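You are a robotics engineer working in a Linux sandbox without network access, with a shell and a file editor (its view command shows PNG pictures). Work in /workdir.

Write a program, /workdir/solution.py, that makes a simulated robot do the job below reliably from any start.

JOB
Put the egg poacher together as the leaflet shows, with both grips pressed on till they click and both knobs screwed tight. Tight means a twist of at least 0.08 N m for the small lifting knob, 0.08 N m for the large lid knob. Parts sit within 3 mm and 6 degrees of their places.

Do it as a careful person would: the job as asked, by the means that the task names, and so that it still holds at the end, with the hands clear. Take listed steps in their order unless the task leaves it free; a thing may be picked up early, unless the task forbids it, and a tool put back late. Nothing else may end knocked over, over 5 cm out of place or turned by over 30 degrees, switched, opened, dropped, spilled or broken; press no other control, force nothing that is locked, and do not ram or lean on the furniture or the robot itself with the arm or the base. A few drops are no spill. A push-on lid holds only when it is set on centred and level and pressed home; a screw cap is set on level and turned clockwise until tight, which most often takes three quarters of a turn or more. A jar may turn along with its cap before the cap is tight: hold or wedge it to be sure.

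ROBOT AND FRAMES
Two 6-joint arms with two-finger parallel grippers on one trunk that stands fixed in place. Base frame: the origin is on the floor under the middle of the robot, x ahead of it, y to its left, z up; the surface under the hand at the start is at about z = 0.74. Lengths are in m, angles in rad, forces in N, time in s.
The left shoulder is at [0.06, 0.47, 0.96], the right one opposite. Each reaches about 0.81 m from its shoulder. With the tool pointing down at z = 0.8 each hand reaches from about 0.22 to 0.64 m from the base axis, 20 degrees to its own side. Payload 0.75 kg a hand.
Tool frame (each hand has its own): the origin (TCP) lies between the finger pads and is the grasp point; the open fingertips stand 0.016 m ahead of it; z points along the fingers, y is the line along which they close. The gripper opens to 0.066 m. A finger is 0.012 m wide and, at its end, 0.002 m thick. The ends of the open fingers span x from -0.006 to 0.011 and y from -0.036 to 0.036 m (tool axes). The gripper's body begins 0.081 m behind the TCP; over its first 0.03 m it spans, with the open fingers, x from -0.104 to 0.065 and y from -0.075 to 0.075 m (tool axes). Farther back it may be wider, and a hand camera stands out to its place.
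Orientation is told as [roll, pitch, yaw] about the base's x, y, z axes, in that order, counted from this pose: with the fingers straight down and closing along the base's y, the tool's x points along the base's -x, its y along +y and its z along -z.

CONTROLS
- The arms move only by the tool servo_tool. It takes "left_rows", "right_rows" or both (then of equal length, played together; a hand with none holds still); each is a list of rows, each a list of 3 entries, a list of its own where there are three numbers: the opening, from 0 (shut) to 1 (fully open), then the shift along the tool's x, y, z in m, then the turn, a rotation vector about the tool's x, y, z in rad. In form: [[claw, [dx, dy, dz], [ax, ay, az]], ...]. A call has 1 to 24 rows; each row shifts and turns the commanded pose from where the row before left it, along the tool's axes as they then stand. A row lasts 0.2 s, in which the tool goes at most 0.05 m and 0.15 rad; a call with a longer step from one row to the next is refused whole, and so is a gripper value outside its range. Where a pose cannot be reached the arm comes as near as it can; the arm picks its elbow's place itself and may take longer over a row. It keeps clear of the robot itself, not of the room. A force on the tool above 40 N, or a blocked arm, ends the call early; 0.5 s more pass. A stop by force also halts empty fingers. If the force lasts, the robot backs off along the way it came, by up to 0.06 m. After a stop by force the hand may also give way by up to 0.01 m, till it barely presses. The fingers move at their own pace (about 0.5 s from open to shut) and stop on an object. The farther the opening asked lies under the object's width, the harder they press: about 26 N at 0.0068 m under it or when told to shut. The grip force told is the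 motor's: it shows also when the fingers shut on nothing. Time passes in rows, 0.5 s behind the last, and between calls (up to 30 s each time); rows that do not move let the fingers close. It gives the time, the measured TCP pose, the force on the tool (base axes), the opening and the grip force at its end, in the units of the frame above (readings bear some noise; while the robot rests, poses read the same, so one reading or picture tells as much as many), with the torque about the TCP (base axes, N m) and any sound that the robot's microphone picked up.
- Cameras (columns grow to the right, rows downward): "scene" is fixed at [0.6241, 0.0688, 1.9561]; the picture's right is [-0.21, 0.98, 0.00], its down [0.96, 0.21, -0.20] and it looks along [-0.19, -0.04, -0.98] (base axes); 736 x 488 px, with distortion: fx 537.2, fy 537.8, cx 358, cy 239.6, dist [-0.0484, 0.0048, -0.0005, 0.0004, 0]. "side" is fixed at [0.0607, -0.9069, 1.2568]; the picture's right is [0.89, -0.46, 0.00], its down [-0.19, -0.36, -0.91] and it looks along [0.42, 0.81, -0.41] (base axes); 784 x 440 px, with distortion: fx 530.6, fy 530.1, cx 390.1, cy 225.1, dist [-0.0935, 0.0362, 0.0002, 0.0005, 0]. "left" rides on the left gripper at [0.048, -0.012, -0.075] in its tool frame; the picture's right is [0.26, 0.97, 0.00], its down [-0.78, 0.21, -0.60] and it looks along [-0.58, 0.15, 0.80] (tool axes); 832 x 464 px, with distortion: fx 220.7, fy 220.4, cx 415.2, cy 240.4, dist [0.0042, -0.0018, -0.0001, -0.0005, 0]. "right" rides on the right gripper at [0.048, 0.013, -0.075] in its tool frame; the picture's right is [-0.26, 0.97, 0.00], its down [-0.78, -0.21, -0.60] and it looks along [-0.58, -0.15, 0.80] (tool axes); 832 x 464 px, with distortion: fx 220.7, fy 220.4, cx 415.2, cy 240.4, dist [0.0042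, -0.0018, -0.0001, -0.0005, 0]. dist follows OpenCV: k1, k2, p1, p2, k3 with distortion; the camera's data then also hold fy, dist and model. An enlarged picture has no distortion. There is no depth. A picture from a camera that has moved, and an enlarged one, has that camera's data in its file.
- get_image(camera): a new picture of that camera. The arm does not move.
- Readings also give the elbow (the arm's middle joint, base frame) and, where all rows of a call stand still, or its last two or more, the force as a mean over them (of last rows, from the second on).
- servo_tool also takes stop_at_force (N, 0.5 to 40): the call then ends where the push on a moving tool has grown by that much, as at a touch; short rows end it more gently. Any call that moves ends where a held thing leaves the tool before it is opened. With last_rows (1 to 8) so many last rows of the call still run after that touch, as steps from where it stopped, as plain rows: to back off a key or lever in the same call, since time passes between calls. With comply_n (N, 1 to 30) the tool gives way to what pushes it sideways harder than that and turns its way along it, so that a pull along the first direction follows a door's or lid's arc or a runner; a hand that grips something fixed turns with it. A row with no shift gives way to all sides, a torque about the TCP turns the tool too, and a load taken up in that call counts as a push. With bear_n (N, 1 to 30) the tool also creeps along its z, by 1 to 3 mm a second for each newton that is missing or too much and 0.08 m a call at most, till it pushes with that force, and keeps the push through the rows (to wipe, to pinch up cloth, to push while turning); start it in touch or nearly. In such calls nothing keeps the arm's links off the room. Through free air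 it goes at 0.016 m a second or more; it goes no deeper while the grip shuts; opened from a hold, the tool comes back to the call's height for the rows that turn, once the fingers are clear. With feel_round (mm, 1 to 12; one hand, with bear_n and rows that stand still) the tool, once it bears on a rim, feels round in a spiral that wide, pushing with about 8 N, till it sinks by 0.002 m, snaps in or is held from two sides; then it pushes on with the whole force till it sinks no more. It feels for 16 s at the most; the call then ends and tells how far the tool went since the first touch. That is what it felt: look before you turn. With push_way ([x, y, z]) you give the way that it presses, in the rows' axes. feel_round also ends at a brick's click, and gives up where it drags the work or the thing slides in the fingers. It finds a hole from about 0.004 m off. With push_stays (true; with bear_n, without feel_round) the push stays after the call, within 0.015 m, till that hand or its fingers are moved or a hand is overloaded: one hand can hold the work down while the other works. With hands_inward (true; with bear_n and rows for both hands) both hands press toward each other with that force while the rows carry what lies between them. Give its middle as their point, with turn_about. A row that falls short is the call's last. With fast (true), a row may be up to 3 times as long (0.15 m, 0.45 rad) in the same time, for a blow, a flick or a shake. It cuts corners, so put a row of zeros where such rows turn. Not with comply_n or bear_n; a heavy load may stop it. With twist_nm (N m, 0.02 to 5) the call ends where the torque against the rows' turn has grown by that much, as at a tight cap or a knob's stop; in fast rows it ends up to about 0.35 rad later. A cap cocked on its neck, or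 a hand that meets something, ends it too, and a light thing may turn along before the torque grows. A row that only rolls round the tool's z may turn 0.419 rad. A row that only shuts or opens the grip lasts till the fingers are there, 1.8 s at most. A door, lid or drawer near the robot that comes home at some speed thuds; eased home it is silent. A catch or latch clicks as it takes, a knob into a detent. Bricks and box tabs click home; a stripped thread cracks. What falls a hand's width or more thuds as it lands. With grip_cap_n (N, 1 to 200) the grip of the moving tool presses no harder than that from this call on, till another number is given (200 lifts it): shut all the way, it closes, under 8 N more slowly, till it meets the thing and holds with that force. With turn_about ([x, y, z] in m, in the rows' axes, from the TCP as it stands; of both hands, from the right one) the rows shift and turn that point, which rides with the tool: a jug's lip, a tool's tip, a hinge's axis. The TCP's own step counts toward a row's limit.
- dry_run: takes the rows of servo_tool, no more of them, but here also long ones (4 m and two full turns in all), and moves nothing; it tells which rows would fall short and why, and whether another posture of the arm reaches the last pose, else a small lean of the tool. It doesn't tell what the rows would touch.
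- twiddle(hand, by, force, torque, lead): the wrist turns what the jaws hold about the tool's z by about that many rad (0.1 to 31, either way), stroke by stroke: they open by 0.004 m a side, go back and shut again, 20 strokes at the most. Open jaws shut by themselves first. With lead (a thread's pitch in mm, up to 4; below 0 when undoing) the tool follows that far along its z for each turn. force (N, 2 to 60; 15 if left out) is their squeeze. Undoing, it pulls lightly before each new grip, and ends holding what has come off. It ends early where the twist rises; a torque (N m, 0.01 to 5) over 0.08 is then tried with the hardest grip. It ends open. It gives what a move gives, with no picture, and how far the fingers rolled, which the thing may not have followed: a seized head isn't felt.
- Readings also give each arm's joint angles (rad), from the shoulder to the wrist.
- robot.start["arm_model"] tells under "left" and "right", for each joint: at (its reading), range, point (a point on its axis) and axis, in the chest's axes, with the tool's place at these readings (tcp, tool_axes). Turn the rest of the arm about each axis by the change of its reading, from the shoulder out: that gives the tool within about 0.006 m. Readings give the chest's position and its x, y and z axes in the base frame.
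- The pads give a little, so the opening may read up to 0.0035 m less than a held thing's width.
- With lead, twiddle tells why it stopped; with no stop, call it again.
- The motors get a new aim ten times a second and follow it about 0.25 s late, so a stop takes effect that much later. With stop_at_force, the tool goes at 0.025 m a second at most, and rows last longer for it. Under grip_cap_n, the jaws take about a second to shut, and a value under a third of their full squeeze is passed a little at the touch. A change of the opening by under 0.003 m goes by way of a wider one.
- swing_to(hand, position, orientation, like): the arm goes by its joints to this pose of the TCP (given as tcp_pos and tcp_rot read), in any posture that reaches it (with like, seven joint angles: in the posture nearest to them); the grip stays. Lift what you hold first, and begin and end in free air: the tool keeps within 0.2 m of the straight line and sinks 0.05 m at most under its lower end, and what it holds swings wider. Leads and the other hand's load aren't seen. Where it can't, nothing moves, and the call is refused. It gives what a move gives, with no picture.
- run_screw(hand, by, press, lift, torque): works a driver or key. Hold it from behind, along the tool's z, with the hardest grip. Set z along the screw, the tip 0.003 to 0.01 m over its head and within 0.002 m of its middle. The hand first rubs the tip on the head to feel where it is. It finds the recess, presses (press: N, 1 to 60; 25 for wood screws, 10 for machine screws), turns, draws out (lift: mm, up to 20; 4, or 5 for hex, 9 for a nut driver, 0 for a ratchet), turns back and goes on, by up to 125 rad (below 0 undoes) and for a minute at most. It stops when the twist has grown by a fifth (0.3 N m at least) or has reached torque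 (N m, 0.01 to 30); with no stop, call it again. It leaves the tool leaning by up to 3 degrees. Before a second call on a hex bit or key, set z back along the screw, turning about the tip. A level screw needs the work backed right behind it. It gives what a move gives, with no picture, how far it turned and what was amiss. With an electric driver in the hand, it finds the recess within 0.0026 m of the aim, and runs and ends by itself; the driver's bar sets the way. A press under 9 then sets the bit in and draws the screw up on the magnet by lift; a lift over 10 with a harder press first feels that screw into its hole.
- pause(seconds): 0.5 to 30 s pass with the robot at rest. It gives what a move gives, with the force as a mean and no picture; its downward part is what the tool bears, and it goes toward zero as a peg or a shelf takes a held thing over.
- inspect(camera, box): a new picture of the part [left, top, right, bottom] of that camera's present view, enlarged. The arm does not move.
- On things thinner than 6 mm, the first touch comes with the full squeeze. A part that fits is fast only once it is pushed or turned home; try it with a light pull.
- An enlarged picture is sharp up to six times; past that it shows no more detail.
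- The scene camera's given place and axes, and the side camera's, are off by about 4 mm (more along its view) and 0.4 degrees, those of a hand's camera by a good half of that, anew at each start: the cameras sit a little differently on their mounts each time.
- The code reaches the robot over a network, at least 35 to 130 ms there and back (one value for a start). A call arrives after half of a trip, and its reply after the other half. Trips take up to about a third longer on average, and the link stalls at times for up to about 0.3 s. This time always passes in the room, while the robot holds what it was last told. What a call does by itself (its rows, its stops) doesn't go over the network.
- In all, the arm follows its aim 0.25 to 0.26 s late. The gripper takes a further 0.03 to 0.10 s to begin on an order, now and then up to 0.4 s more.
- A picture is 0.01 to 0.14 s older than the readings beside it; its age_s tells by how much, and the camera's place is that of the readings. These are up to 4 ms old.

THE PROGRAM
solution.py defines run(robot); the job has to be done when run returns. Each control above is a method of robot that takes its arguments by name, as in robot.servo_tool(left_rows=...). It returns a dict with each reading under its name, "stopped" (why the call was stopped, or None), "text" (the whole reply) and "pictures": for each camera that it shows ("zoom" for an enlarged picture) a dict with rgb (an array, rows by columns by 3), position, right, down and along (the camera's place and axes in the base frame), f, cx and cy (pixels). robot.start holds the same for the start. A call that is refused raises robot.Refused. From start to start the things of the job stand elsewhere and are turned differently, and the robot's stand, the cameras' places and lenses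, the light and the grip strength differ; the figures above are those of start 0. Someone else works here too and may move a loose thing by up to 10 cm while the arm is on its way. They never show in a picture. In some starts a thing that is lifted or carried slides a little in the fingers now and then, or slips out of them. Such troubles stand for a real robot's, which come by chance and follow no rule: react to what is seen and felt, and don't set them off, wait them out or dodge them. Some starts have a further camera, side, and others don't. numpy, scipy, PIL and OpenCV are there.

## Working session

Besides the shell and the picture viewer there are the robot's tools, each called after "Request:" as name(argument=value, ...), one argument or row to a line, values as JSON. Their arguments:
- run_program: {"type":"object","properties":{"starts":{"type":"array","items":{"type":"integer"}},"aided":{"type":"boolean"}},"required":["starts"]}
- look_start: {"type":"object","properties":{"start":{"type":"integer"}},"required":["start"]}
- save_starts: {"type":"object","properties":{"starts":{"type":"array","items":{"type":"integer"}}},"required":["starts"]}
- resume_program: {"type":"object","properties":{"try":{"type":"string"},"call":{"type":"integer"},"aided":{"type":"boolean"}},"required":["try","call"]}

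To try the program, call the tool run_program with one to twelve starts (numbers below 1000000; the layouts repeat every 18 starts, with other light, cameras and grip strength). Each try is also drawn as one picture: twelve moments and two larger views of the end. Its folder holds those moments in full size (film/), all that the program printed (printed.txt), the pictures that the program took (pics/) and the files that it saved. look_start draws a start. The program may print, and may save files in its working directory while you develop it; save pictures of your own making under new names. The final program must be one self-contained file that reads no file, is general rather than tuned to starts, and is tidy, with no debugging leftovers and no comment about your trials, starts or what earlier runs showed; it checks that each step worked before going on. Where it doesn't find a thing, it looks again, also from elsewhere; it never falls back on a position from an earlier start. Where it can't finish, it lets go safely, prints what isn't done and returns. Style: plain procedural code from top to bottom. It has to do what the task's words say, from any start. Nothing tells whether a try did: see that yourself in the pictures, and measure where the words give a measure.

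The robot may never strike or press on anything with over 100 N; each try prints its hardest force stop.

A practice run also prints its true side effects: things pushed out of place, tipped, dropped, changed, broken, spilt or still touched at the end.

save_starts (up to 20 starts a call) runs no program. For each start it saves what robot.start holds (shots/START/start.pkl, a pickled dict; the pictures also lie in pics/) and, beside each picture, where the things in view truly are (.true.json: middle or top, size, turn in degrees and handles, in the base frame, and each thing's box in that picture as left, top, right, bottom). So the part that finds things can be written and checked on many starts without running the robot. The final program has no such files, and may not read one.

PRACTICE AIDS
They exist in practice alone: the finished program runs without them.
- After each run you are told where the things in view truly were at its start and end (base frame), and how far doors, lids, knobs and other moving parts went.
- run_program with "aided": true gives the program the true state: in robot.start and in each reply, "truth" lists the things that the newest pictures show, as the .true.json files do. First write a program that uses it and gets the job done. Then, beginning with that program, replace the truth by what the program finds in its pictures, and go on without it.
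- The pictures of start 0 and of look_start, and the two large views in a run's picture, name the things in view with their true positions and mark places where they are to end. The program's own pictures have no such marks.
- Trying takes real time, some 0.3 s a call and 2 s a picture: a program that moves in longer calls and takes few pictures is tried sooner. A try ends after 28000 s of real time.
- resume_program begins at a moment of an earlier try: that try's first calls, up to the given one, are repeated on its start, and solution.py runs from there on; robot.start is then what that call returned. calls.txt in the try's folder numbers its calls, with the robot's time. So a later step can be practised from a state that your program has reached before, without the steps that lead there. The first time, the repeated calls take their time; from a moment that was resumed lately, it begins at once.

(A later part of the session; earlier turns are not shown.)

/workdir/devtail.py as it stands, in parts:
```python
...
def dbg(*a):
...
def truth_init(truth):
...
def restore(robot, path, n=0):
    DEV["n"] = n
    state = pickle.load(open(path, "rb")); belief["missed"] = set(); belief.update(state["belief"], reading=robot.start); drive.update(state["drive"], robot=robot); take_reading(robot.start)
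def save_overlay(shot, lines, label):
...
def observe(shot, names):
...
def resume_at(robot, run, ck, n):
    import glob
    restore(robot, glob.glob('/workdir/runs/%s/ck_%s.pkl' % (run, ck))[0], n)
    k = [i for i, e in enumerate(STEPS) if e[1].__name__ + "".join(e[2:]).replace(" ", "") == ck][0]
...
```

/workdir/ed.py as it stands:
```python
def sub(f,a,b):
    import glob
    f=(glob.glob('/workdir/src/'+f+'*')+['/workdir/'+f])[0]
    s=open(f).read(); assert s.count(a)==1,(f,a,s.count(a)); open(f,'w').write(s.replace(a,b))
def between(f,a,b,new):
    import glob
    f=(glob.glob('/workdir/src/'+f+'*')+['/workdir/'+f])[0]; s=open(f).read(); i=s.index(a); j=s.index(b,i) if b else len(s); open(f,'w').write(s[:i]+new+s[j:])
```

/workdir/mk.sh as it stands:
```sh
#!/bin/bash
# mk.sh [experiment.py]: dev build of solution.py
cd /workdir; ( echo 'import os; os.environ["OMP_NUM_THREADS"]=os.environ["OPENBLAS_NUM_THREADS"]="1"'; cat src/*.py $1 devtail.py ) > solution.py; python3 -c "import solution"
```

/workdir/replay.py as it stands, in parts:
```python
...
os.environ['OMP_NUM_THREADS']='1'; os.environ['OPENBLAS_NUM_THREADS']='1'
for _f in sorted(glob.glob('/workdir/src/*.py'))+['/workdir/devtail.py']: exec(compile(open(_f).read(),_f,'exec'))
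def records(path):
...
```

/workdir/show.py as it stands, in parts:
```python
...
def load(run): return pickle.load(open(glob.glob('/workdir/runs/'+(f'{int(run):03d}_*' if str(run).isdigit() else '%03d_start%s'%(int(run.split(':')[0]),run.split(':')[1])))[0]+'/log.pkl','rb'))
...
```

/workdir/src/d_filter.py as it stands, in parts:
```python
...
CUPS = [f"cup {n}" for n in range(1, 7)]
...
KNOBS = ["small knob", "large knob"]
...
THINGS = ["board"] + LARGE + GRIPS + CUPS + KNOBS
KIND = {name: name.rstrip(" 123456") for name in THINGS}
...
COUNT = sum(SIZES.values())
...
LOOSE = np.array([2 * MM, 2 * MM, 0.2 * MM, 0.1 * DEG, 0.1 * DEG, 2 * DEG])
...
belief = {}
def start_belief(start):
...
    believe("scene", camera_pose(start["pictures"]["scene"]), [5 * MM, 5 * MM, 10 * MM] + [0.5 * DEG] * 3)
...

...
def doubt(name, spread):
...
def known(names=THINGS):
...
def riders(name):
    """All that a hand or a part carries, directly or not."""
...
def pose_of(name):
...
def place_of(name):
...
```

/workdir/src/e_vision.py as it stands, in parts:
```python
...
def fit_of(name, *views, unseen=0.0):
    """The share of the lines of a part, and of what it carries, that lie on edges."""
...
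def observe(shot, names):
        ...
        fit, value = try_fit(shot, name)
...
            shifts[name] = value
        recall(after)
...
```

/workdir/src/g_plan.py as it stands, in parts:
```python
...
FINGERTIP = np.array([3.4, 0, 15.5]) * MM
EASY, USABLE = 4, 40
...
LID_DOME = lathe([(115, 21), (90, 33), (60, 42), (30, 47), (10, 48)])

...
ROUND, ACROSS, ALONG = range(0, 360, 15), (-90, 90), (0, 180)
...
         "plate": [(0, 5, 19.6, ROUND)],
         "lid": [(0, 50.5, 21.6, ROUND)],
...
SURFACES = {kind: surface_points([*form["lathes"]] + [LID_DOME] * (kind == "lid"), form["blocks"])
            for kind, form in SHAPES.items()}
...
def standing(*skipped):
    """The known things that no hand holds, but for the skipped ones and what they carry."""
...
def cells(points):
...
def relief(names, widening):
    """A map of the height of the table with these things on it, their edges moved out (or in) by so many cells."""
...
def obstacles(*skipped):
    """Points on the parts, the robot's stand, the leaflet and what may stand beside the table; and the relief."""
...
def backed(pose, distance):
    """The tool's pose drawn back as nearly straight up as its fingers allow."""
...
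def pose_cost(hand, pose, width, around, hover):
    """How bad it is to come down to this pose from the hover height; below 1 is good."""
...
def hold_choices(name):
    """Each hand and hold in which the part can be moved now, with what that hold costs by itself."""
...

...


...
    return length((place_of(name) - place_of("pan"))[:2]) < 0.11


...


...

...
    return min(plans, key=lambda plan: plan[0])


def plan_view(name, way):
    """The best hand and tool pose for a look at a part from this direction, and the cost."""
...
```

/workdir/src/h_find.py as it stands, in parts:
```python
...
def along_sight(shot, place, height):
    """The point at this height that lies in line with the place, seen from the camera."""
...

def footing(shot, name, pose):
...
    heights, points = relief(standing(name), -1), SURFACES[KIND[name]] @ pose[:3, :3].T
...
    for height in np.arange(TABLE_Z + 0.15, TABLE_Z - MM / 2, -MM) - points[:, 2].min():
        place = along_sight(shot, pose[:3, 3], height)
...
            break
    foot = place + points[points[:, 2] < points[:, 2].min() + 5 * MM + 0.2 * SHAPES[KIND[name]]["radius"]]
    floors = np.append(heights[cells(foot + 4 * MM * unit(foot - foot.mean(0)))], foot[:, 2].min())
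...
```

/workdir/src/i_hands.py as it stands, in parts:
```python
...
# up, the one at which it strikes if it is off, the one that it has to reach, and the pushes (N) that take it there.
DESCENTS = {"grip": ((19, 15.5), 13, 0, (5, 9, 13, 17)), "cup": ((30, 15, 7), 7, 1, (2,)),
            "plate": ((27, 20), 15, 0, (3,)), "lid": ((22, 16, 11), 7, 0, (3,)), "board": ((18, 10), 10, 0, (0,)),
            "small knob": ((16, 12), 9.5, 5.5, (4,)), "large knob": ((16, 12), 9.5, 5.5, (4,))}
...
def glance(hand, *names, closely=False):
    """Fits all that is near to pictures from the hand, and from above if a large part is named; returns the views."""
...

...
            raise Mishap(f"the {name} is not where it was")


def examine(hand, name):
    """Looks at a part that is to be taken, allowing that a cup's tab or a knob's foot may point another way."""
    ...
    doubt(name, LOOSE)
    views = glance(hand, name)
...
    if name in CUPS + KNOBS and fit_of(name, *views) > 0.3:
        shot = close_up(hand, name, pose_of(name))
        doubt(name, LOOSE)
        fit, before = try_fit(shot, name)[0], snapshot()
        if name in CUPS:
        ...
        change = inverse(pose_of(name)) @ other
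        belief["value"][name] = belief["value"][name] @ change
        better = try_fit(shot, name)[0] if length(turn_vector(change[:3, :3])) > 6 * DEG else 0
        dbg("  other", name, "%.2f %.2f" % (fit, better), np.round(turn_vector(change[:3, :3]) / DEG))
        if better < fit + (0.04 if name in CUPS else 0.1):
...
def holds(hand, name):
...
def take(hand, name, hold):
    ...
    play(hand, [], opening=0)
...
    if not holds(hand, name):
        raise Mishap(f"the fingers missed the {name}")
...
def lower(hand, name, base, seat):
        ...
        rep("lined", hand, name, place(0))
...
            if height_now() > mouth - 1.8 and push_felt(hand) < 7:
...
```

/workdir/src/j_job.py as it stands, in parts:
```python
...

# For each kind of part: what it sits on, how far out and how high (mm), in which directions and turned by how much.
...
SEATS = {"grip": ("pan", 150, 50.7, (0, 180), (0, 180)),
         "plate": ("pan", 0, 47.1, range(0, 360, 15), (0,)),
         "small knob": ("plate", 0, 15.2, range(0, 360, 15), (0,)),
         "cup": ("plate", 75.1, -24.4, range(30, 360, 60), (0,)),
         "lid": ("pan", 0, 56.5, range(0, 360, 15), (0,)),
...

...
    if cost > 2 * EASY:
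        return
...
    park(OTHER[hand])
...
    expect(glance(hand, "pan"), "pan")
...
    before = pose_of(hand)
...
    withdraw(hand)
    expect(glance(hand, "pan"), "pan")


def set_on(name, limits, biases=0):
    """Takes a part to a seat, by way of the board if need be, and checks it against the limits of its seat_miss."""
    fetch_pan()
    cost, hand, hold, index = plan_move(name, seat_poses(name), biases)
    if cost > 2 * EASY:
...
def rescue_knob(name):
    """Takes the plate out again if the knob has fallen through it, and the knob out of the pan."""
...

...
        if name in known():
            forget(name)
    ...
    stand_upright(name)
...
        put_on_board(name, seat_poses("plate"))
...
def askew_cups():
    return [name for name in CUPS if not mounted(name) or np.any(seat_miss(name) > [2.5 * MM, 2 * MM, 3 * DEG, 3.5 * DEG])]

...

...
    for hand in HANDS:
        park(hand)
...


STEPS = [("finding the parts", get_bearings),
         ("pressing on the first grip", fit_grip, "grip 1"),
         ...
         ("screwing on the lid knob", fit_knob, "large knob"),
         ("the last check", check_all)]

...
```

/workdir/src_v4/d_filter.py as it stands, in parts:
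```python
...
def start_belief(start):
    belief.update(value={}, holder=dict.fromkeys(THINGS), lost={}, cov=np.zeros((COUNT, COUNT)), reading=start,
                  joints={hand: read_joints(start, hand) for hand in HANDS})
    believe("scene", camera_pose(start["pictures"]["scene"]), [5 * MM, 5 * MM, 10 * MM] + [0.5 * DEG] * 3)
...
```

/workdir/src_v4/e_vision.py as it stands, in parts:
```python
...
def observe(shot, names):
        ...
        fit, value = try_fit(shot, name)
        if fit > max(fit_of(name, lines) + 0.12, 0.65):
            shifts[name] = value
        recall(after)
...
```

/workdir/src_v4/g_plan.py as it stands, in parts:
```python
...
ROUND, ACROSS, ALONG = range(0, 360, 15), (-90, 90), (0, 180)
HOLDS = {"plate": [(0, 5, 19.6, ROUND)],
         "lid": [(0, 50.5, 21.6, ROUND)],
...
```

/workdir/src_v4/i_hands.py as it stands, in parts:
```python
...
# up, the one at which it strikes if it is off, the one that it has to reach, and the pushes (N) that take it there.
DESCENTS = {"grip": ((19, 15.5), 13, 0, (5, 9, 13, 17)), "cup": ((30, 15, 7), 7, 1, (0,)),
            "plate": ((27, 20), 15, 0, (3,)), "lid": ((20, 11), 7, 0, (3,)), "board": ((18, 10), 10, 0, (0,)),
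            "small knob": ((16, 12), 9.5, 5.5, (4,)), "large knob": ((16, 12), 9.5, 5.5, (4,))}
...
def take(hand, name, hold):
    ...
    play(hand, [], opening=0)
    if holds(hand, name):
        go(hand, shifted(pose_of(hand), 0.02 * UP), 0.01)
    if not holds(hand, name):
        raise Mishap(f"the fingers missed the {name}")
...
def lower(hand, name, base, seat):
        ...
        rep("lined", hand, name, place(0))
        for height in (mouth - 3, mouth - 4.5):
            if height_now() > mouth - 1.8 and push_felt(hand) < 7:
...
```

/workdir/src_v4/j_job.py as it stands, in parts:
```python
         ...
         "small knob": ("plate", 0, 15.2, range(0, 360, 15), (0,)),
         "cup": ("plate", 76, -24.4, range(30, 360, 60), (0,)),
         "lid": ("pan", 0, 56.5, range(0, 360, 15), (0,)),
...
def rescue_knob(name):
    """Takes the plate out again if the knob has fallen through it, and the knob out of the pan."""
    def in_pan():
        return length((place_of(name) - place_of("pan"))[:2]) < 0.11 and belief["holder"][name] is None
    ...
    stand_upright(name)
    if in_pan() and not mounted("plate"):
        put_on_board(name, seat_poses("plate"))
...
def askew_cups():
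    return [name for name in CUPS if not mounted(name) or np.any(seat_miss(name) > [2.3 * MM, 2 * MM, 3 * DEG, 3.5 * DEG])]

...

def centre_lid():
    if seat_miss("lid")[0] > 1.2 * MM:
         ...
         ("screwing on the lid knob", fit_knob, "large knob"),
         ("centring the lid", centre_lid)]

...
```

```bash
cd /workdir && cp -r src src_v4 && cat > /tmp/e1.py <<'EOF'
import sys; sys.path.insert(0,'/workdir')
from ed import *
# footing
between('h_', 'def footing(', '    foot = place', '''def footing(shot, name, pose):
    """The pose moved along the line of sight until the part is borne all round, and how uneven the ground is."""
    heights, points = relief(standing(name), -1), SURFACES[KIND[name]] @ pose[:3, :3].T
    x, y, _ = (points - pose[:3, :3] @ SHAPES[KIND[name]]["middle"]).T
    for height in np.arange(TABLE_Z + 0.15, TABLE_Z - MM / 2, -MM) - points[:, 2].min():
        place = along_sight(shot, pose[:3, 3], height)
        borne = points[:, 2] + height < heights[cells(points + place)] + MM / 2
        sides = np.sort(np.arctan2(y[borne], x[borne]))
        if borne.any() and np.diff(sides, append=sides[0] + 2 * np.pi).max() < 210 * DEG:
            break
''')
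# observe
sub('e_', '''        if fit > max(fit_of(name, lines) + 0.12, 0.65):
''', '''        likely = holder != "plate" or length(value[:2, 3] - belief["value"][name][:2, 3]) < 5 * MM
        if likely and fit > max(fit_of(name, lines) + 0.12, 0.65):
''')
# examine
sub('i_', '''    views = glance(hand, name)
    if name in CUPS + KNOBS and fit_of(name, *views) > 0.3:
        shot = close_up(hand, name, pose_of(name))
''', '''    views = glance(hand, name)
    notice_moves(views)
    if name in CUPS + KNOBS and fit_of(name, *views) > 0.3:
        shot = close_up(hand, name, pose_of(name))
        doubt(name, LOOSE)
''')
sub('i_', '''        belief["value"][name] = belief["value"][name] @ change
        doubt(name, LOOSE)
''', '''        belief["value"][name] = belief["value"][name] @ change
''')
sub('i_', '''def examine(hand, name):''', '''def notice_moves(views):
    """Calls for a new survey, once for each loose part, if the views ought to show it and do not."""
    for name in known(THINGS):
        shown = any(name in view and view[name]["share"] > 0.3 for view in views)
        if shown and not belief["holder"][name] and name not in belief["missed"] and fit_of(name, *views, unseen=1) < 0.3:
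            belief["missed"].add(name)
            raise Mishap(f"the {name} is not where it was")


def examine(hand, name):''')
sub('d_', '''    belief.update(value={}, holder=dict.fromkeys(THINGS), lost={}, cov=np.zeros((COUNT, COUNT)), reading=start,
                  joints={hand: read_joints(start, hand) for hand in HANDS})''',
'''    belief.update(value={}, holder=dict.fromkeys(THINGS), lost={}, missed=set(), cov=np.zeros((COUNT, COUNT)),
                  reading=start, joints={hand: read_joints(start, hand) for hand in HANDS})''')
sub('devtail.py', 'state = pickle.load(open(path, "rb")); belief', 'state = pickle.load(open(path, "rb")); belief["missed"] = set(); belief')
# way out, pan
sub('g_', '''HOLDS = {"plate":''', '''HOLDS = {"pan": [(120.5, 53, 7, ACROSS)],
         "plate":''')
sub('g_', '''def plan_view(name, way):''', '''def crowding(name, shifts):
    """For each shift of a part, how many of its points would then lie under, over or close beside other parts."""
    heights, points = relief(standing(name, "board"), 2), carry(pose_of(name), SURFACES[KIND[name]])
    floor = max(points[:, 2].min(), TABLE_Z) + 1.5 * MM
    return np.array([np.sum(heights[cells(points + shift)] > floor) for shift in shifts])


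def in_pan(name):
    return length((place_of(name) - place_of("pan"))[:2]) < 0.11


def way_out(name):
    """The shifts that lift a part, first drawing it away from what it could catch on."""
    shifts = grid(*2 * [5 * MM * np.arange(-15, 16)])
    slide = shifts[np.argmin(crowding(name, shifts) + length(shifts) / (3 * MM))]
    return [slide + 5 * MM * UP, 0.02 * UP] if slide.any() and not in_pan(name) else [0.02 * UP]


def plan_slide():
    """How to slide the pan to where both arms reach it well: the cost, the hand, its hold on the rim and the shift."""
    def distance(shift):
        return np.max([length((place_of("pan") + shift - SHOULDER[hand])[..., :2]) for hand in HANDS], 0)

    shifts, plans = grid(*2 * [0.01 * np.arange(-10, 11)]), [(np.inf, None, None, None)]
    if distance(0) > PAN_REACH:
        blocked = np.maximum(crowding("pan", shifts), crowding("pan", shifts / 2)) > crowding("pan", [0])
        shift = shifts[np.argmin(distance(shifts).clip(min=PAN_REACH - 0.03) + 0.1 * length(shifts) + blocked)]
        around, spins = obstacles(), np.radians([-135, -110, -90, -70, -45, 45, 135])
        for (hand, hold, own), spin in itertools.product(hold_choices("pan"), spins):
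            if distance(shift) < distance(0) - 0.01 and not riders(hand):
                hold = frame(axes=turn_z(spin)) @ hold
                pose = pose_of("pan") @ hold
                cost = sum(pose_cost(hand, shifted(pose, way), 0.025, around, 0.04) for way in (0, shift))
                plans.append((cost + own + length(np.cross(pose[:3, 1], unit(shift))), hand, hold, shift))
    return min(plans, key=lambda plan: plan[0])


def plan_view(name, way):''')
sub('g_', 'EASY, USABLE = 4, 40\n', 'EASY, USABLE = 4, 40\nPAN_REACH = 0.72\n')
sub('i_', '''    if holds(hand, name):
        go(hand, shifted(pose_of(hand), 0.02 * UP), 0.01)
''', '''    for shift in way_out(name) if holds(hand, name) else []:
        dbg("  lift", np.round(shift / MM))
        go(hand, shifted(pose_of(hand), shift), 0.01)
''')
sub('i_', '"cup": ((30, 15, 7), 7, 1, (0,))', '"cup": ((30, 15, 7), 7, 1, (2,))')
sub('i_', '"lid": ((20, 11), 7, 0, (3,))', '"lid": ((22, 16, 11), 7, 0, (3,))')
sub('i_', 'for height in (mouth - 3, mouth - 4.5):', 'for height in (mouth - 3, mouth - 4.5, mouth - 6.5):')
sub('j_', '''turned by how much.
''', '''turned by how much.
# The cups sit a little inward in their holes, so that the lid clears their tabs.
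''')
sub('j_', '("plate", 76, -24.4', '("plate", 75.1, -24.4')
sub('j_', '''def set_on(name, limits, biases=0):
    """Takes a part to a seat, by way of the board if need be, and checks it against the limits of its seat_miss."""
''', '''def fetch_pan():
    """Slides the pan nearer by its rim if it stands too far from one of the arms."""
    cost, hand, hold, shift = plan_slide()
    if cost > 2 * EASY:
        return
    dbg("SLIDE", hand, "cost %.1f" % cost, shift / MM, hold[:3, 3] / MM)
    park(OTHER[hand])
    travel(hand, backed(pose_of("pan") @ hold, 0.04), opening=0.025)
    expect(glance(hand, "pan"), "pan")
    settle(hand, pose_of("pan") @ hold, 2 * MM)
    before = pose_of(hand)
    go(hand, shifted(before, shift), 0.005, opening=0)
    belief["value"]["pan"] = shifted(pose_of("pan"), (place_of(hand) - before[:3, 3]) * [1, 1, 0])
    doubt("pan", 3 * LOOSE)
    play(hand, [], opening=0.025)
    withdraw(hand)
    expect(glance(hand, "pan"), "pan")


def set_on(name, limits, biases=0):
    """Takes a part to a seat, by way of the board if need be, and checks it against the limits of its seat_miss."""
    fetch_pan()
''')
between('j_', '    def in_pan():', '        if name in known():', '''    def under_plate():
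        middle = carry(pose_of(name), SHAPES[name]["middle"])
        return in_pan(name) and not belief["holder"][name] and relief(standing(name), 1)[cells(middle)] < place_of("plate")[2]

    if mounted("plate") and (name not in known() or under_plate()):
''')
sub('j_', 'if in_pan() and not mounted("plate"):', 'if in_pan(name) and not belief["holder"][name] and not mounted("plate"):')
sub('j_', '[2.3 * MM, 2 * MM, 3 * DEG, 3.5 * DEG]', '[2.5 * MM, 2 * MM, 3 * DEG, 3.5 * DEG]')
between('j_', 'def centre_lid():', 'STEPS = ', '''def check_all():
    """Centres the lid if need be, and looks from above whether all parts sit in their places."""
    if seat_miss("lid")[0] > 2.5 * MM:
        turn_cover("large knob", 0)
    for hand in HANDS:
        park(hand)
    expect([observe(close_up("scene", "pan", pose_of("pan")), THINGS[1:])], "pan", "lid")
    for name in THINGS[2:]:
        if np.any(np.abs(seat_miss(name)) > [3 * MM, 3 * MM, 6 * DEG, 6 * DEG if name in CUPS else np.pi]):
            raise Mishap(f"the {name} is out of its place")


''')
sub('j_', '("centring the lid", centre_lid)', '("the last check", check_all)')
EOF
python3 /tmp/e1.py && ./mk.sh && cat > hk.py <<'EOF'
import pickle,glob,json,time
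for s in range(18):
    st=pickle.load(open(f'/workdir/shots/{s}/start.pkl','rb')); start_belief(st)
    tr=json.load(open(glob.glob(f'/workdir/shots/{s}/pics/*scene*.true.json')[0]))
    tr=tr if isinstance(tr,list) else tr.get('things',tr)
    truth_init(tr)
    if len(known())<14: print(s,'missing',set(THINGS)-set(known()))
    out=[(n,np.round(way_out(n)[0][:2]/MM)) for n in known(THINGS[2:]) if len(way_out(n))>1]
    P=pose_of('pan'); res=[]
    for d in ((0,0,0),(0.07,0,0),(0.05,0.04,0)):
        belief['value']['pan']=shifted(P,d); t=time.time(); c,h,hold,sh=plan_slide()
        res.append("%.3f "%max(length((place_of('pan')-SHOULDER[k])[:2]) for k in HANDS)+("-" if h is None else "%.1f %s %s %s"%(c,h,np.round(sh[:2]/MM),np.round(hold[:2,3]/MM))))
    print(s,out," | ".join(res),"%.1fs"%(time.time()-t))
EOF
python3 replay.py x hk.py
```

```text
0 [] 0.684 - | 0.733 1.0 left [-40. -20.] [  37. -115.] | 0.747 1.2 left [-30. -50.] [  37. -115.] 0.4s
1 [] 0.653 - | 0.703 - | 0.716 - 0.0s
2 [] 0.686 - | 0.738 2.5 left [-70.   0.] [-80.  90.] | 0.750 1.3 left [-50. -40.] [-81.  90.] 0.3s
3 [] 0.709 - | 0.757 0.7 left [-70. -30.] [  37. -115.] | 0.772 0.7 left [-60. -60.] [ 82. -89.] 0.4s
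4 [] 0.685 - | 0.730 0.7 left [-30. -30.] [ 82. -89.] | 0.748 0.6 left [-30. -50.] [ 83. -88.] 0.5s
5 [] 0.743 1.5 left [-10. -70.] [  37. -115.] | 0.792 1.3 left [-80. -70.] [  35. -115.] | 0.806 1.2 left [ -60. -100.] [  37. -115.] 0.4s
6 [] 0.672 - | 0.722 1.1 left [-30. -20.] [  37. -115.] | 0.736 0.7 left [-40. -30.] [  37. -115.] 0.5s
7 [] 0.682 - | 0.732 1.1 left [-40. -20.] [  35. -115.] | 0.745 1.0 left [-40. -40.] [  37. -115.] 0.4s
8 [] 0.706 - | 0.754 1.0 left [-50. -40.] [  37. -115.] | 0.769 1.1 left [-40. -70.] [  37. -115.] 0.4s
9 [] 0.665 - | 0.714 - | 0.728 0.9 left [-30. -30.] [  37. -115.] 0.5s
10 [] 0.674 - | 0.724 1.3 left [-30. -20.] [  37. -115.] | 0.738 0.8 left [-40. -30.] [  37. -115.] 0.4s
11 [] 0.668 - | 0.718 - | 0.731 1.1 left [-30. -30.] [  37. -115.] 0.4s
12 [] 0.670 - | 0.719 - | 0.734 0.7 left [-40. -30.] [  37. -115.] 0.4s
13 [] 0.673 - | 0.723 1.3 left [-30. -20.] [  35. -115.] | 0.736 0.8 left [-40. -30.] [  37. -115.] 0.4s
14 [] 0.707 - | 0.759 1.3 left [-80. -20.] [  35. -115.] | 0.771 1.3 left [-60. -60.] [  35. -115.] 0.4s
15 [] 0.707 - | 0.759 1.3 left [-80. -20.] [  35. -115.] | 0.771 1.3 left [-60. -60.] [  35. -115.] 0.4s
16 [] 0.653 - | 0.703 - | 0.716 - 0.0s
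17 [] 0.672 - | 0.722 1.1 left [-30. -20.] [  37. -115.] | 0.736 0.7 left [-40. -30.] [  37. -115.] 0.5s
```

```bash
cd /workdir && python3 - <<'EOF'
from ed import *
sub('g_','''        around, spins = obstacles(), np.radians([-135, -110, -90, -70, -45, 45, 135])
''','''        around, spins = obstacles(), np.outer([-DEG, DEG], [45, 70, 90, 110, 135]).ravel()
''')
EOF
./mk.sh
```

```text
(no output)
```

Request:
run_program(
  starts=[0,3,4,5,6,9,10,11,12,13,14,16],
)

```text
start 0: the program ran to its end; ended at 871 s after 604 calls; force stops 0; side effects: none; picture: runs/020_start0/film.png
truly, at the start (base frame, m): poaching pan middle [0.523, 0.033, 0.784], turned -91.0 degrees; cup plate middle [0.55, 0.397, 0.764], turned 91.0 degrees; poaching cup middle [0.343, 0.387, 0.776], turned 170.0 degrees; poaching cup middle [0.353, 0.25, 0.776], turned 89.0 degrees; poaching cup middle [0.351, 0.15, 0.776], turned 89.0 degrees; poaching cup middle [0.348, -0.08, 0.776], turned -91.0 degrees; poaching cup middle [0.347, -0.18, 0.776], turned -91.0 degrees; poaching cup middle [0.309, -0.289, 0.776], turned 94.0 degrees; poacher lid middle [0.576, -0.344, 0.786], turned -1.0 degrees; pan grip middle [0.324, 0.476, 0.763], turned -113.0 degrees; pan grip middle [0.317, -0.375, 0.763], turned -78.0 degrees; small lifting knob middle [0.326, 0.08, 0.765], turned 55.0 degrees; large lid knob middle [0.347, -0.001, 0.766], turned -91.0 degrees; long beech board middle [0.478, 0.033, 0.746], turned -91.0 degrees
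truly, at the end (base frame, m): poaching pan middle [0.518, 0.031, 0.784], turned -90.0 degrees; cup plate middle [0.518, 0.032, 0.811], turned 30.0 degrees; poaching cup middle [0.594, 0.032, 0.799], turned 1.0 degrees; poaching cup middle [0.482, 0.098, 0.799], turned 122.0 degrees; poaching cup middle [0.556, 0.097, 0.799], turned 60.0 degrees; poaching cup middle [0.48, -0.033, 0.799], turned -121.0 degrees; poaching cup middle [0.442, 0.033, 0.799], turned -179.0 degrees; poaching cup middle [0.554, -0.033, 0.799], turned -59.0 degrees; poacher lid middle [0.518, 0.033, 0.844], turned -19.0 degrees; pan grip middle [0.519, 0.181, 0.814], turned 90.0 degrees; pan grip middle [0.517, -0.119, 0.814], turned 90.0 degrees; small lifting knob middle [0.518, 0.032, 0.827], turned -65.0 degrees; large lid knob middle [0.518, 0.033, 0.884], turned -125.0 degrees
The poacher is put together.

start 3: the program ran to its end; ended at 904 s after 620 calls; force stops 0; side effects: none; picture: runs/020_start3/film.png
truly, at the start (base frame, m): poaching pan middle [0.528, 0.062, 0.784], turned -93.0 degrees; cup plate middle [0.537, 0.404, 0.764], turned 104.0 degrees; poaching cup middle [0.342, 0.34, 0.776], turned 90.0 degrees; poaching cup middle [0.342, 0.24, 0.776], turned 90.0 degrees; poaching cup middle [0.342, 0.14, 0.776], turned 90.0 degrees; poaching cup middle [0.342, -0.09, 0.776], turned -90.0 degrees; poaching cup middle [0.342, -0.19, 0.776], turned -90.0 degrees; poaching cup middle [0.358, -0.294, 0.776], turned 153.0 degrees; poacher lid middle [0.587, -0.364, 0.785], turned -104.0 degrees; pan grip middle [0.346, 0.53, 0.751], turned -75.0 degrees; pan grip middle [0.355, -0.48, 0.751], turned 140.0 degrees; small lifting knob middle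 [0.34, 0.061, 0.765], turned -90.0 degrees; large lid knob middle [0.51, -0.157, 0.766], turned 93.0 degrees; long beech board middle [0.47, 0.025, 0.746], turned -90.0 degrees
truly, at the end (base frame, m): poaching pan middle [0.521, 0.064, 0.784], turned -92.0 degrees; cup plate middle [0.52, 0.064, 0.811], turned 28.0 degrees; poaching cup middle [0.559, 0.129, 0.799], turned 57.0 degrees; poaching cup middle [0.484, 0.131, 0.799], turned 118.0 degrees; poaching cup middle [0.597, 0.062, 0.799], turned -2.0 degrees; poaching cup middle [0.481, 0.0, 0.799], turned -122.0 degrees; poaching cup middle [0.445, 0.067, 0.799], turned 178.0 degrees; poaching cup middle [0.557, -0.002, 0.799], turned -61.0 degrees; poacher lid middle [0.519, 0.066, 0.844], turned -47.0 degrees; pan grip middle [0.525, 0.214, 0.814], turned -92.0 degrees; pan grip middle [0.517, -0.086, 0.814], turned -91.0 degrees; small lifting knob middle [0.52, 0.064, 0.827], turned 178.0 degrees; large lid knob middle [0.519, 0.066, 0.884], turned 45.0 degrees
Trying again: the cup 3 lies otherwise than planned.
The poacher is put together.

start 4: the program ran to its end; ended at 1726 s after 1247 calls; force stops 0; side effects: none; picture: runs/020_start4/film.png
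truly, at the start (base frame, m): poaching pan middle [0.473, 0.077, 0.784], turned -90.0 degrees; cup plate middle [0.475, 0.392, 0.764], turned -90.0 degrees; poaching cup middle [0.299, 0.392, 0.776], turned 90.0 degrees; poaching cup middle [0.299, 0.292, 0.776], turned 90.0 degrees; poaching cup middle [0.3, 0.192, 0.776], turned 90.0 degrees; poaching cup middle [0.3, -0.038, 0.776], turned -90.0 degrees; poaching cup middle [0.3, -0.138, 0.776], turned -90.0 degrees; poaching cup middle [0.3, -0.238, 0.776], turned -90.0 degrees; poacher lid middle [0.547, -0.298, 0.785], turned -91.0 degrees; pan grip middle [0.307, 0.522, 0.763], turned -60.0 degrees; pan grip middle [0.363, -0.402, 0.758], turned -165.0 degrees; small lifting knob middle [0.365, -0.151, 0.765], turned -115.0 degrees; large lid knob middle [0.298, 0.041, 0.766], turned -90.0 degrees; long beech board middle [0.428, 0.077, 0.746], turned -90.0 degrees
truly, at the end (base frame, m): poaching pan middle [0.465, 0.085, 0.784], turned -90.0 degrees; cup plate middle [0.464, 0.087, 0.811], turned -28.0 degrees; poaching cup middle [0.503, 0.021, 0.799], turned -59.0 degrees; poaching cup middle [0.387, 0.085, 0.799], turned -179.0 degrees; poaching cup middle [0.425, 0.152, 0.799], turned 122.0 degrees; poaching cup middle [0.426, 0.02, 0.799], turned -121.0 degrees; poaching cup middle [0.539, 0.088, 0.799], turned 1.0 degrees; poaching cup middle [0.5, 0.153, 0.799], turned 62.0 degrees; poacher lid middle [0.464, 0.086, 0.844], turned -11.0 degrees; pan grip middle [0.464, 0.235, 0.814], turned 91.0 degrees; pan grip middle [0.465, -0.065, 0.814], turned -90.0 degrees; small lifting knob middle [0.464, 0.087, 0.827], turned -122.0 degrees; large lid knob middle [0.464, 0.086, 0.884], turned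 -140.0 degrees; long beech board middle [0.428, 0.077, 0.746], turned -90.0 degrees
Trying again: the cups do not sit true.
Trying again: the cup 6 is out of its place.
Trying again: the cup 6 is out of its place.
Trying again: the cup 6 is out of its place.
Trying again: the cup 6 is out of its place.
Trying again: the cup 6 is out of its place.
Trying again: the cup 6 is out of its place.
Trying again: the cup 6 is out of its place.
Trying again: the cup 6 is out of its place.
Trying again: the cup 6 is out of its place.
Stopped: the cup 6 is out of its place. Not done: the last check.

start 5: the program ran to its end; ended at 1102 s after 815 calls; force stops 0; side effects: none; picture: runs/020_start5/film.png
truly, at the start (base frame, m): poaching pan middle [0.565, 0.075, 0.784], turned -90.0 degrees; cup plate middle [0.595, 0.424, 0.764], turned 87.0 degrees; poaching cup middle [0.378, 0.458, 0.776], turned 151.0 degrees; poaching cup middle [0.378, 0.292, 0.776], turned 56.0 degrees; poaching cup middle [0.353, 0.148, 0.776], turned -88.0 degrees; poaching cup middle [0.392, -0.04, 0.776], turned -90.0 degrees; poaching cup middle [0.382, -0.25, 0.776], turned -17.0 degrees; poaching cup middle [0.355, -0.401, 0.764], turned 0.0 degrees; poacher lid middle [0.614, -0.295, 0.787], turned 173.0 degrees; pan grip middle [0.427, 0.563, 0.751], turned 7.0 degrees; pan grip middle [0.42, -0.167, 0.763], turned 112.0 degrees; small lifting knob middle [0.329, 0.08, 0.753], turned -102.0 degrees; large lid knob middle [0.39, 0.039, 0.766], turned -90.0 degrees; long beech board middle [0.52, 0.075, 0.746], turned -90.0 degrees
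truly, at the end (base frame, m): poaching pan middle [0.556, 0.019, 0.784], turned -88.0 degrees; cup plate middle [0.555, 0.02, 0.811], turned -89.0 degrees; poaching cup middle [0.63, 0.023, 0.799], turned 3.0 degrees; poaching cup middle [0.591, 0.087, 0.799], turned 63.0 degrees; poaching cup middle [0.516, 0.084, 0.799], turned 122.0 degrees; poaching cup middle [0.519, -0.046, 0.799], turned -119.0 degrees; poaching cup middle [0.594, -0.046, 0.799], turned -60.0 degrees; poaching cup middle [0.481, 0.019, 0.799], turned -180.0 degrees; poacher lid middle [0.555, 0.02, 0.844], turned 162.0 degrees; pan grip middle [0.55, 0.169, 0.814], turned -88.0 degrees; pan grip middle [0.561, -0.131, 0.814], turned 92.0 degrees; small lifting knob middle [0.555, 0.02, 0.827], turned 109.0 degrees; large lid knob middle [0.555, 0.02, 0.884], turned -130.0 degrees
Trying again: the cup 2 lies otherwise than planned.
Trying again: the cup 4 is out of its place.
Trying again: the cup 4 is out of its place.
Trying again: the cup 4 is out of its place.
Trying again: the cup 4 is out of its place.
Trying again: the cup 4 is out of its place.
Trying again: the cup 4 is out of its place.
Trying again: the cup 4 is out of its place.
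Trying again: the cup 4 is out of its place.
Trying again: the cup 4 is out of its place.
Stopped: the cup 4 is out of its place. Not done: the last check.

start 6: the program ran to its end; ended at 943 s after 692 calls; force stops 0; side effects: none; picture: runs/020_start6/film.png
truly, at the start (base frame, m): poaching pan middle [0.515, 0.025, 0.784], turned -90.0 degrees; cup plate middle [0.55, 0.379, 0.764], turned 155.0 degrees; poaching cup middle [0.319, 0.347, 0.776], turned 101.0 degrees; poaching cup middle [0.327, 0.245, 0.776], turned -21.0 degrees; poaching cup middle [0.342, 0.14, 0.776], turned 90.0 degrees; poaching cup middle [0.342, -0.09, 0.776], turned -90.0 degrees; poaching cup middle [0.342, -0.19, 0.776], turned -90.0 degrees; poaching cup middle [0.312, -0.307, 0.776], turned 56.0 degrees; poacher lid middle [0.515, -0.293, 0.787], turned -90.0 degrees; pan grip middle [0.274, 0.466, 0.753], turned -69.0 degrees; pan grip middle [0.336, -0.412, 0.763], turned 14.0 degrees; small lifting knob middle [0.34, 0.061, 0.765], turned -90.0 degrees; large lid knob middle [0.34, -0.011, 0.766], turned -90.0 degrees; long beech board middle [0.47, 0.025, 0.746], turned -90.0 degrees
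truly, at the end (base frame, m): poaching pan middle [0.505, 0.03, 0.784], turned -90.0 degrees; cup plate middle [0.505, 0.031, 0.811], turned 89.0 degrees; poaching cup middle [0.543, 0.096, 0.799], turned 58.0 degrees; poaching cup middle [0.58, 0.03, 0.799], turned 0.0 degrees; poaching cup middle [0.468, 0.097, 0.799], turned 119.0 degrees; poaching cup middle [0.466, -0.034, 0.799], turned -120.0 degrees; poaching cup middle [0.43, 0.031, 0.799], turned 180.0 degrees; poaching cup middle [0.542, -0.035, 0.799], turned -58.0 degrees; poacher lid middle [0.504, 0.031, 0.844], turned -60.0 degrees; pan grip middle [0.505, 0.18, 0.814], turned -90.0 degrees; pan grip middle [0.505, -0.12, 0.814], turned 91.0 degrees; small lifting knob middle [0.505, 0.031, 0.827], turned 150.0 degrees; large lid knob middle [0.504, 0.031, 0.884], turned -142.0 degrees
Trying again: the cup 3 lies otherwise than planned.
The poacher is put together.

start 9: the program ran to its end; ended at 940 s after 695 calls; force stops 0; side effects: none; picture: runs/020_start9/film.png
truly, at the start (base frame, m): poaching pan middle [0.51, 0.019, 0.784], turned -90.0 degrees; cup plate middle [0.539, 0.341, 0.764], turned -18.0 degrees; poaching cup middle [0.321, 0.34, 0.776], turned -19.0 degrees; poaching cup middle [0.339, 0.235, 0.776], turned 90.0 degrees; poaching cup middle [0.338, 0.135, 0.776], turned 90.0 degrees; poaching cup middle [0.337, -0.095, 0.776], turned -90.0 degrees; poaching cup middle [0.319, -0.194, 0.776], turned -1.0 degrees; poaching cup middle [0.335, -0.295, 0.776], turned -90.0 degrees; poacher lid middle [0.552, -0.375, 0.786], turned 159.0 degrees; pan grip middle [0.309, 0.502, 0.753], turned 105.0 degrees; pan grip middle [0.309, -0.407, 0.763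], turned -169.0 degrees; small lifting knob middle [0.301, 0.066, 0.765], turned -82.0 degrees; large lid knob middle [0.335, -0.016, 0.766], turned -90.0 degrees; long beech board middle [0.465, 0.02, 0.746], turned -90.0 degrees
truly, at the end (base frame, m): poaching pan middle [0.504, 0.022, 0.784], turned -90.0 degrees; cup plate middle [0.503, 0.021, 0.811], turned -149.0 degrees; poaching cup middle [0.579, 0.023, 0.799], turned 1.0 degrees; poaching cup middle [0.541, 0.088, 0.799], turned 59.0 degrees; poaching cup middle [0.464, 0.086, 0.799], turned 121.0 degrees; poaching cup middle [0.466, -0.045, 0.799], turned -119.0 degrees; poaching cup middle [0.54, -0.043, 0.799], turned -60.0 degrees; poaching cup middle [0.428, 0.021, 0.799], turned -179.0 degrees; poacher lid middle [0.503, 0.023, 0.844], turned 148.0 degrees; pan grip middle [0.503, 0.172, 0.814], turned 90.0 degrees; pan grip middle [0.506, -0.128, 0.814], turned -89.0 degrees; small lifting knob middle [0.503, 0.021, 0.827], turned 174.0 degrees; large lid knob middle [0.503, 0.023, 0.884], turned -113.0 degrees
Trying again: stopped in row 1 (left hand): the held thing left the tool; the commanded pose is now the measured one.
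The poacher is put together.

start 10: the program ran to its end; ended at 828 s after 589 calls; force stops 0; side effects: none; picture: runs/020_start10/film.png
truly, at the start (base frame, m): poaching pan middle [0.522, 0.021, 0.784], turned -92.0 degrees; cup plate middle [0.587, 0.421, 0.764], turned -50.0 degrees; poaching cup middle [0.36, 0.342, 0.776], turned 88.0 degrees; poaching cup middle [0.357, 0.242, 0.776], turned 88.0 degrees; poaching cup middle [0.329, 0.15, 0.776], turned 18.0 degrees; poaching cup middle [0.345, -0.088, 0.776], turned -92.0 degrees; poaching cup middle [0.341, -0.188, 0.776], turned -92.0 degrees; poaching cup middle [0.338, -0.288, 0.776], turned -92.0 degrees; poacher lid middle [0.511, -0.297, 0.787], turned -92.0 degrees; pan grip middle [0.376, 0.486, 0.761], turned 157.0 degrees; pan grip middle [0.338, -0.378, 0.763], turned -92.0 degrees; small lifting knob middle [0.323, 0.052, 0.765], turned -26.0 degrees; large lid knob middle [0.346, -0.009, 0.766], turned -92.0 degrees; long beech board middle [0.477, 0.023, 0.746], turned -92.0 degrees
truly, at the end (base frame, m): poaching pan middle [0.516, 0.025, 0.784], turned -92.0 degrees; cup plate middle [0.516, 0.025, 0.811], turned 147.0 degrees; poaching cup middle [0.556, 0.089, 0.799], turned 58.0 degrees; poaching cup middle [0.482, 0.093, 0.799], turned 117.0 degrees; poaching cup middle [0.591, 0.021, 0.799], turned -3.0 degrees; poaching cup middle [0.474, -0.037, 0.799], turned -123.0 degrees; poaching cup middle [0.44, 0.029, 0.799], turned 178.0 degrees; poaching cup middle [0.549, -0.043, 0.799], turned -64.0 degrees; poacher lid middle [0.516, 0.026, 0.844], turned -156.0 degrees; pan grip middle [0.522, 0.174, 0.814], turned 87.0 degrees; pan grip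 middle [0.509, -0.125, 0.814], turned 87.0 degrees; small lifting knob middle [0.516, 0.025, 0.827], turned -134.0 degrees; large lid knob middle [0.516, 0.026, 0.884], turned -155.0 degrees
The poacher is put together.

start 11: the program ran to its end; ended at 323 s after 386 calls; force stops 0; side effects: poacher grip1 is still touched; picture: runs/020_start11/film.png
truly, at the start (base frame, m): poaching pan middle [0.528, 0.006, 0.784], turned -89.0 degrees; cup plate middle [0.561, 0.317, 0.764], turned -9.0 degrees; poaching cup middle [0.351, 0.319, 0.776], turned 91.0 degrees; poaching cup middle [0.329, 0.217, 0.776], turned -32.0 degrees; poaching cup middle [0.354, 0.119, 0.776], turned 91.0 degrees; poaching cup middle [0.356, -0.111, 0.776], turned -89.0 degrees; poaching cup middle [0.329, -0.483, 0.764], turned -123.0 degrees; poaching cup middle [0.358, -0.311, 0.776], turned -89.0 degrees; poacher lid middle [0.578, -0.343, 0.787], turned 7.0 degrees; pan grip middle [0.338, 0.424, 0.763], turned 137.0 degrees; pan grip middle [0.326, -0.198, 0.763], turned 3.0 degrees; small lifting knob middle [0.352, 0.04, 0.765], turned -89.0 degrees; large lid knob middle [0.33, -0.032, 0.766], turned -59.0 degrees; long beech board middle [0.483, 0.005, 0.746], turned -89.0 degrees
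truly, at the end (base frame, m): poaching pan middle [0.519, -0.007, 0.784], turned -96.0 degrees; cup plate middle [0.562, 0.317, 0.764], turned -9.0 degrees; poaching cup middle [0.352, 0.319, 0.776], turned 91.0 degrees; poaching cup middle [0.329, 0.217, 0.776], turned -32.0 degrees; poaching cup middle [0.354, 0.119, 0.776], turned 91.0 degrees; poaching cup middle [0.357, -0.111, 0.776], turned -89.0 degrees; poaching cup middle [0.329, -0.483, 0.764], turned -123.0 degrees; poaching cup middle [0.36, -0.311, 0.776], turned -89.0 degrees; poacher lid middle [0.579, -0.343, 0.787], turned 7.0 degrees; pan grip middle [0.338, 0.424, 0.763], turned 137.0 degrees; pan grip middle [0.102, -0.208, 1.074], turned -9.0 degrees; small lifting knob middle [0.353, 0.04, 0.765], turned -89.0 degrees; large lid knob middle [0.331, -0.032, 0.766], turned -59.0 degrees
Trying again: the grip 1 does not go in.
Trying again: no hand can move the grip 1.
Trying again: no hand can move the grip 1.
Trying again: no hand can move the grip 1.
Trying again: no hand can move the grip 1.
Trying again: no hand can move the grip 1.
Trying again: no hand can move the grip 1.
Trying again: no hand can move the grip 1.
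Trying again: no hand can move the grip 1.
Stopped: no hand can move the grip 1. Not done: pressing on the first grip, pressing on the second grip, laying in the cup plate, screwing on the lifting knob, setting in the cups, putting on the lid, screwing on the lid knob, the last check.
The right hand is not clear: no hand can move the grip 1.

start 12: the program ran to its end; ended at 947 s after 675 calls; force stops 0; side effects: none; picture: runs/020_start12/film.png
truly, at the start (base frame, m): poaching pan middle [0.512, 0.025, 0.784], turned -89.0 degrees; cup plate middle [0.559, 0.359, 0.764], turned 6.0 degrees; poaching cup middle [0.315, 0.371, 0.776], turned 67.0 degrees; poaching cup middle [0.315, 0.259, 0.776], turned 176.0 degrees; poaching cup middle [0.323, 0.08, 0.776], turned -143.0 degrees; poaching cup middle [0.31, -0.096, 0.776], turned -3.0 degrees; poaching cup middle [0.342, -0.192, 0.776], turned -89.0 degrees; poaching cup middle [0.334, -0.289, 0.776], turned -99.0 degrees; poacher lid middle [0.528, -0.382, 0.787], turned 92.0 degrees; pan grip middle [0.351, 0.568, 0.751], turned 135.0 degrees; pan grip middle [0.315, -0.373, 0.763], turned 114.0 degrees; small lifting knob middle [0.42, -0.181, 0.765], turned 68.0 degrees; large lid knob middle [0.335, 0.176, 0.766], turned -80.0 degrees; long beech board middle [0.467, 0.025, 0.746], turned -89.0 degrees
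truly, at the end (base frame, m): poaching pan middle [0.507, 0.023, 0.784], turned -89.0 degrees; cup plate middle [0.506, 0.024, 0.811], turned -150.0 degrees; poaching cup middle [0.544, 0.09, 0.799], turned 60.0 degrees; poaching cup middle [0.583, 0.025, 0.799], turned 0.0 degrees; poaching cup middle [0.468, 0.089, 0.799], turned 121.0 degrees; poaching cup middle [0.469, -0.042, 0.799], turned -120.0 degrees; poaching cup middle [0.431, 0.024, 0.799], turned -180.0 degrees; poaching cup middle [0.543, -0.041, 0.799], turned -60.0 degrees; poacher lid middle [0.506, 0.023, 0.844], turned 66.0 degrees; pan grip middle [0.505, 0.173, 0.814], turned 90.0 degrees; pan grip middle [0.509, -0.127, 0.814], turned 91.0 degrees; small lifting knob middle [0.506, 0.024, 0.827], turned -82.0 degrees; large lid knob middle [0.506, 0.023, 0.884], turned -34.0 degrees
Trying again: the grip 1 is not where it was.
Trying again: the fingers missed the plate.
Trying again: the cup 3 lies otherwise than planned.
Trying again: the cup 1 lies otherwise than planned.
The poacher is put together.

start 13: the program ran to its end; ended at 1162 s after 884 calls; force stops 0; side effects: none; picture: runs/020_start13/film.png
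truly, at the start (base frame, m): poaching pan middle [0.523, 0.018, 0.784], turned -88.0 degrees; cup plate middle [0.544, 0.419, 0.764], turned 77.0 degrees; poaching cup middle [0.329, 0.386, 0.776], turned -119.0 degrees; poaching cup middle [0.342, 0.227, 0.776], turned 92.0 degrees; poaching cup middle [0.346, 0.127, 0.776], turned 92.0 degrees; poaching cup middle [0.307, 0.011, 0.776], turned 86.0 degrees; poaching cup middle [0.439, -0.21, 0.776], turned 102.0 degrees; poaching cup middle [0.348, -0.288, 0.776], turned 16.0 degrees; poacher lid middle [0.557, -0.395, 0.787], turned -84.0 degrees; pan grip middle [0.313, 0.513, 0.751], turned -99.0 degrees; pan grip middle [0.333, -0.461, 0.758], turned -177.0 degrees; small lifting knob middle [0.284, 0.099, 0.753], turned 110.0 degrees; large lid knob middle [0.383, -0.372, 0.766], turned 96.0 degrees; long beech board middle [0.478, 0.017, 0.746], turned -88.0 degrees
truly, at the end (base frame, m): poaching pan middle [0.512, 0.023, 0.784], turned -88.0 degrees; cup plate middle [0.512, 0.025, 0.811], turned -28.0 degrees; poaching cup middle [0.547, 0.093, 0.799], turned 62.0 degrees; poaching cup middle [0.473, 0.09, 0.799], turned 121.0 degrees; poaching cup middle [0.588, 0.028, 0.799], turned 1.0 degrees; poaching cup middle [0.552, -0.039, 0.799], turned -59.0 degrees; poaching cup middle [0.437, 0.023, 0.799], turned -178.0 degrees; poaching cup middle [0.477, -0.04, 0.799], turned -118.0 degrees; poacher lid middle [0.511, 0.025, 0.844], turned -108.0 degrees; pan grip middle [0.507, 0.173, 0.814], turned 92.0 degrees; pan grip middle [0.517, -0.126, 0.814], turned -88.0 degrees; small lifting knob middle [0.512, 0.025, 0.827], turned -59.0 degrees; large lid knob middle [0.511, 0.025, 0.884], turned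 25.0 degrees
Trying again: the cup 1 is not where it was.
Trying again: the fingers missed the grip 1.
Trying again: the fingers missed the grip 1.
Trying again: the fingers missed the grip 1.
Trying again: the fingers missed the grip 1.
Trying again: the fingers missed the grip 1.
Trying again: the fingers missed the grip 1.
Trying again: the cup 4 lies otherwise than planned.
The poacher is put together.

start 14: the program ran to its end; ended at 911 s after 672 calls; force stops 0; side effects: none; picture: runs/020_start14/film.png
truly, at the start (base frame, m): poaching pan middle [0.565, 0.025, 0.784], turned -90.0 degrees; cup plate middle [0.628, 0.394, 0.764], turned -13.0 degrees; poaching cup middle [0.392, 0.34, 0.776], turned 90.0 degrees; poaching cup middle [0.392, 0.24, 0.776], turned 90.0 degrees; poaching cup middle [0.354, 0.15, 0.776], turned -77.0 degrees; poaching cup middle [0.392, -0.09, 0.776], turned -90.0 degrees; poaching cup middle [0.392, -0.19, 0.776], turned -90.0 degrees; poaching cup middle [0.373, -0.282, 0.776], turned 111.0 degrees; poacher lid middle [0.594, -0.294, 0.787], turned -171.0 degrees; pan grip middle [0.446, 0.433, 0.763], turned -158.0 degrees; pan grip middle [0.37, -0.476, 0.751], turned 85.0 degrees; small lifting knob middle [0.335, 0.036, 0.753], turned 165.0 degrees; large lid knob middle [0.39, -0.011, 0.766], turned -90.0 degrees; long beech board middle [0.52, 0.025, 0.746], turned -90.0 degrees
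truly, at the end (base frame, m): poaching pan middle [0.554, 0.025, 0.784], turned -92.0 degrees; cup plate middle [0.554, 0.025, 0.811], turned -152.0 degrees; poaching cup middle [0.595, 0.09, 0.799], turned 60.0 degrees; poaching cup middle [0.521, 0.093, 0.799], turned 117.0 degrees; poaching cup middle [0.631, 0.023, 0.799], turned -2.0 degrees; poaching cup middle [0.515, -0.039, 0.799], turned -122.0 degrees; poaching cup middle [0.589, -0.042, 0.799], turned -63.0 degrees; poaching cup middle [0.478, 0.028, 0.799], turned 178.0 degrees; poacher lid middle [0.555, 0.025, 0.844], turned 65.0 degrees; pan grip middle [0.558, 0.175, 0.814], turned -92.0 degrees; pan grip middle [0.55, -0.125, 0.814], turned -91.0 degrees; small lifting knob middle [0.554, 0.025, 0.827], turned 13.0 degrees; large lid knob middle [0.555, 0.025, 0.884], turned 75.0 degrees
Trying again: stopped in row 8 (left hand): the held thing left the tool; the commanded pose is now the measured one.
The poacher is put together.

start 16: the program ran to its end; ended at 929 s after 650 calls; force stops 0; side effects: none; picture: runs/020_start16/film.png
truly, at the start (base frame, m): poaching pan middle [0.511, 0.002, 0.784], turned -91.0 degrees; cup plate middle [0.571, 0.297, 0.764], turned 91.0 degrees; poaching cup middle [0.394, 0.501, 0.764], turned -113.0 degrees; poaching cup middle [0.342, 0.22, 0.776], turned 89.0 degrees; poaching cup middle [0.34, 0.12, 0.776], turned 89.0 degrees; poaching cup middle [0.336, -0.11, 0.776], turned -91.0 degrees; poaching cup middle [0.335, -0.21, 0.776], turned -91.0 degrees; poaching cup middle [0.305, -0.311, 0.776], turned 112.0 degrees; poacher lid middle [0.537, -0.337, 0.787], turned -179.0 degrees; pan grip middle [0.37, 0.388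, 0.763], turned -177.0 degrees; pan grip middle [0.29, -0.434, 0.763], turned -93.0 degrees; small lifting knob middle [0.355, 0.303, 0.765], turned 158.0 degrees; large lid knob middle [0.336, -0.031, 0.766], turned -91.0 degrees; long beech board middle [0.466, 0.003, 0.746], turned -91.0 degrees
truly, at the end (base frame, m): poaching pan middle [0.503, 0.0, 0.784], turned -90.0 degrees; cup plate middle [0.502, 0.0, 0.811], turned -91.0 degrees; poaching cup middle [0.54, 0.065, 0.799], turned 59.0 degrees; poaching cup middle [0.465, 0.067, 0.799], turned 118.0 degrees; poaching cup middle [0.576, -0.001, 0.799], turned -1.0 degrees; poaching cup middle [0.462, -0.064, 0.799], turned -120.0 degrees; poaching cup middle [0.537, -0.067, 0.799], turned -62.0 degrees; poaching cup middle [0.427, 0.003, 0.799], turned 179.0 degrees; poacher lid middle [0.504, 0.001, 0.844], turned 81.0 degrees; pan grip middle [0.504, 0.15, 0.814], turned -91.0 degrees; pan grip middle [0.502, -0.15, 0.814], turned 90.0 degrees; small lifting knob middle [0.502, 0.0, 0.827], turned 84.0 degrees; large lid knob middle [0.504, 0.001, 0.884], turned -146.0 degrees
Trying again: stopped in row 7 (left hand): the held thing left the tool; the commanded pose is now the measured one.
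The poacher is put together.
```

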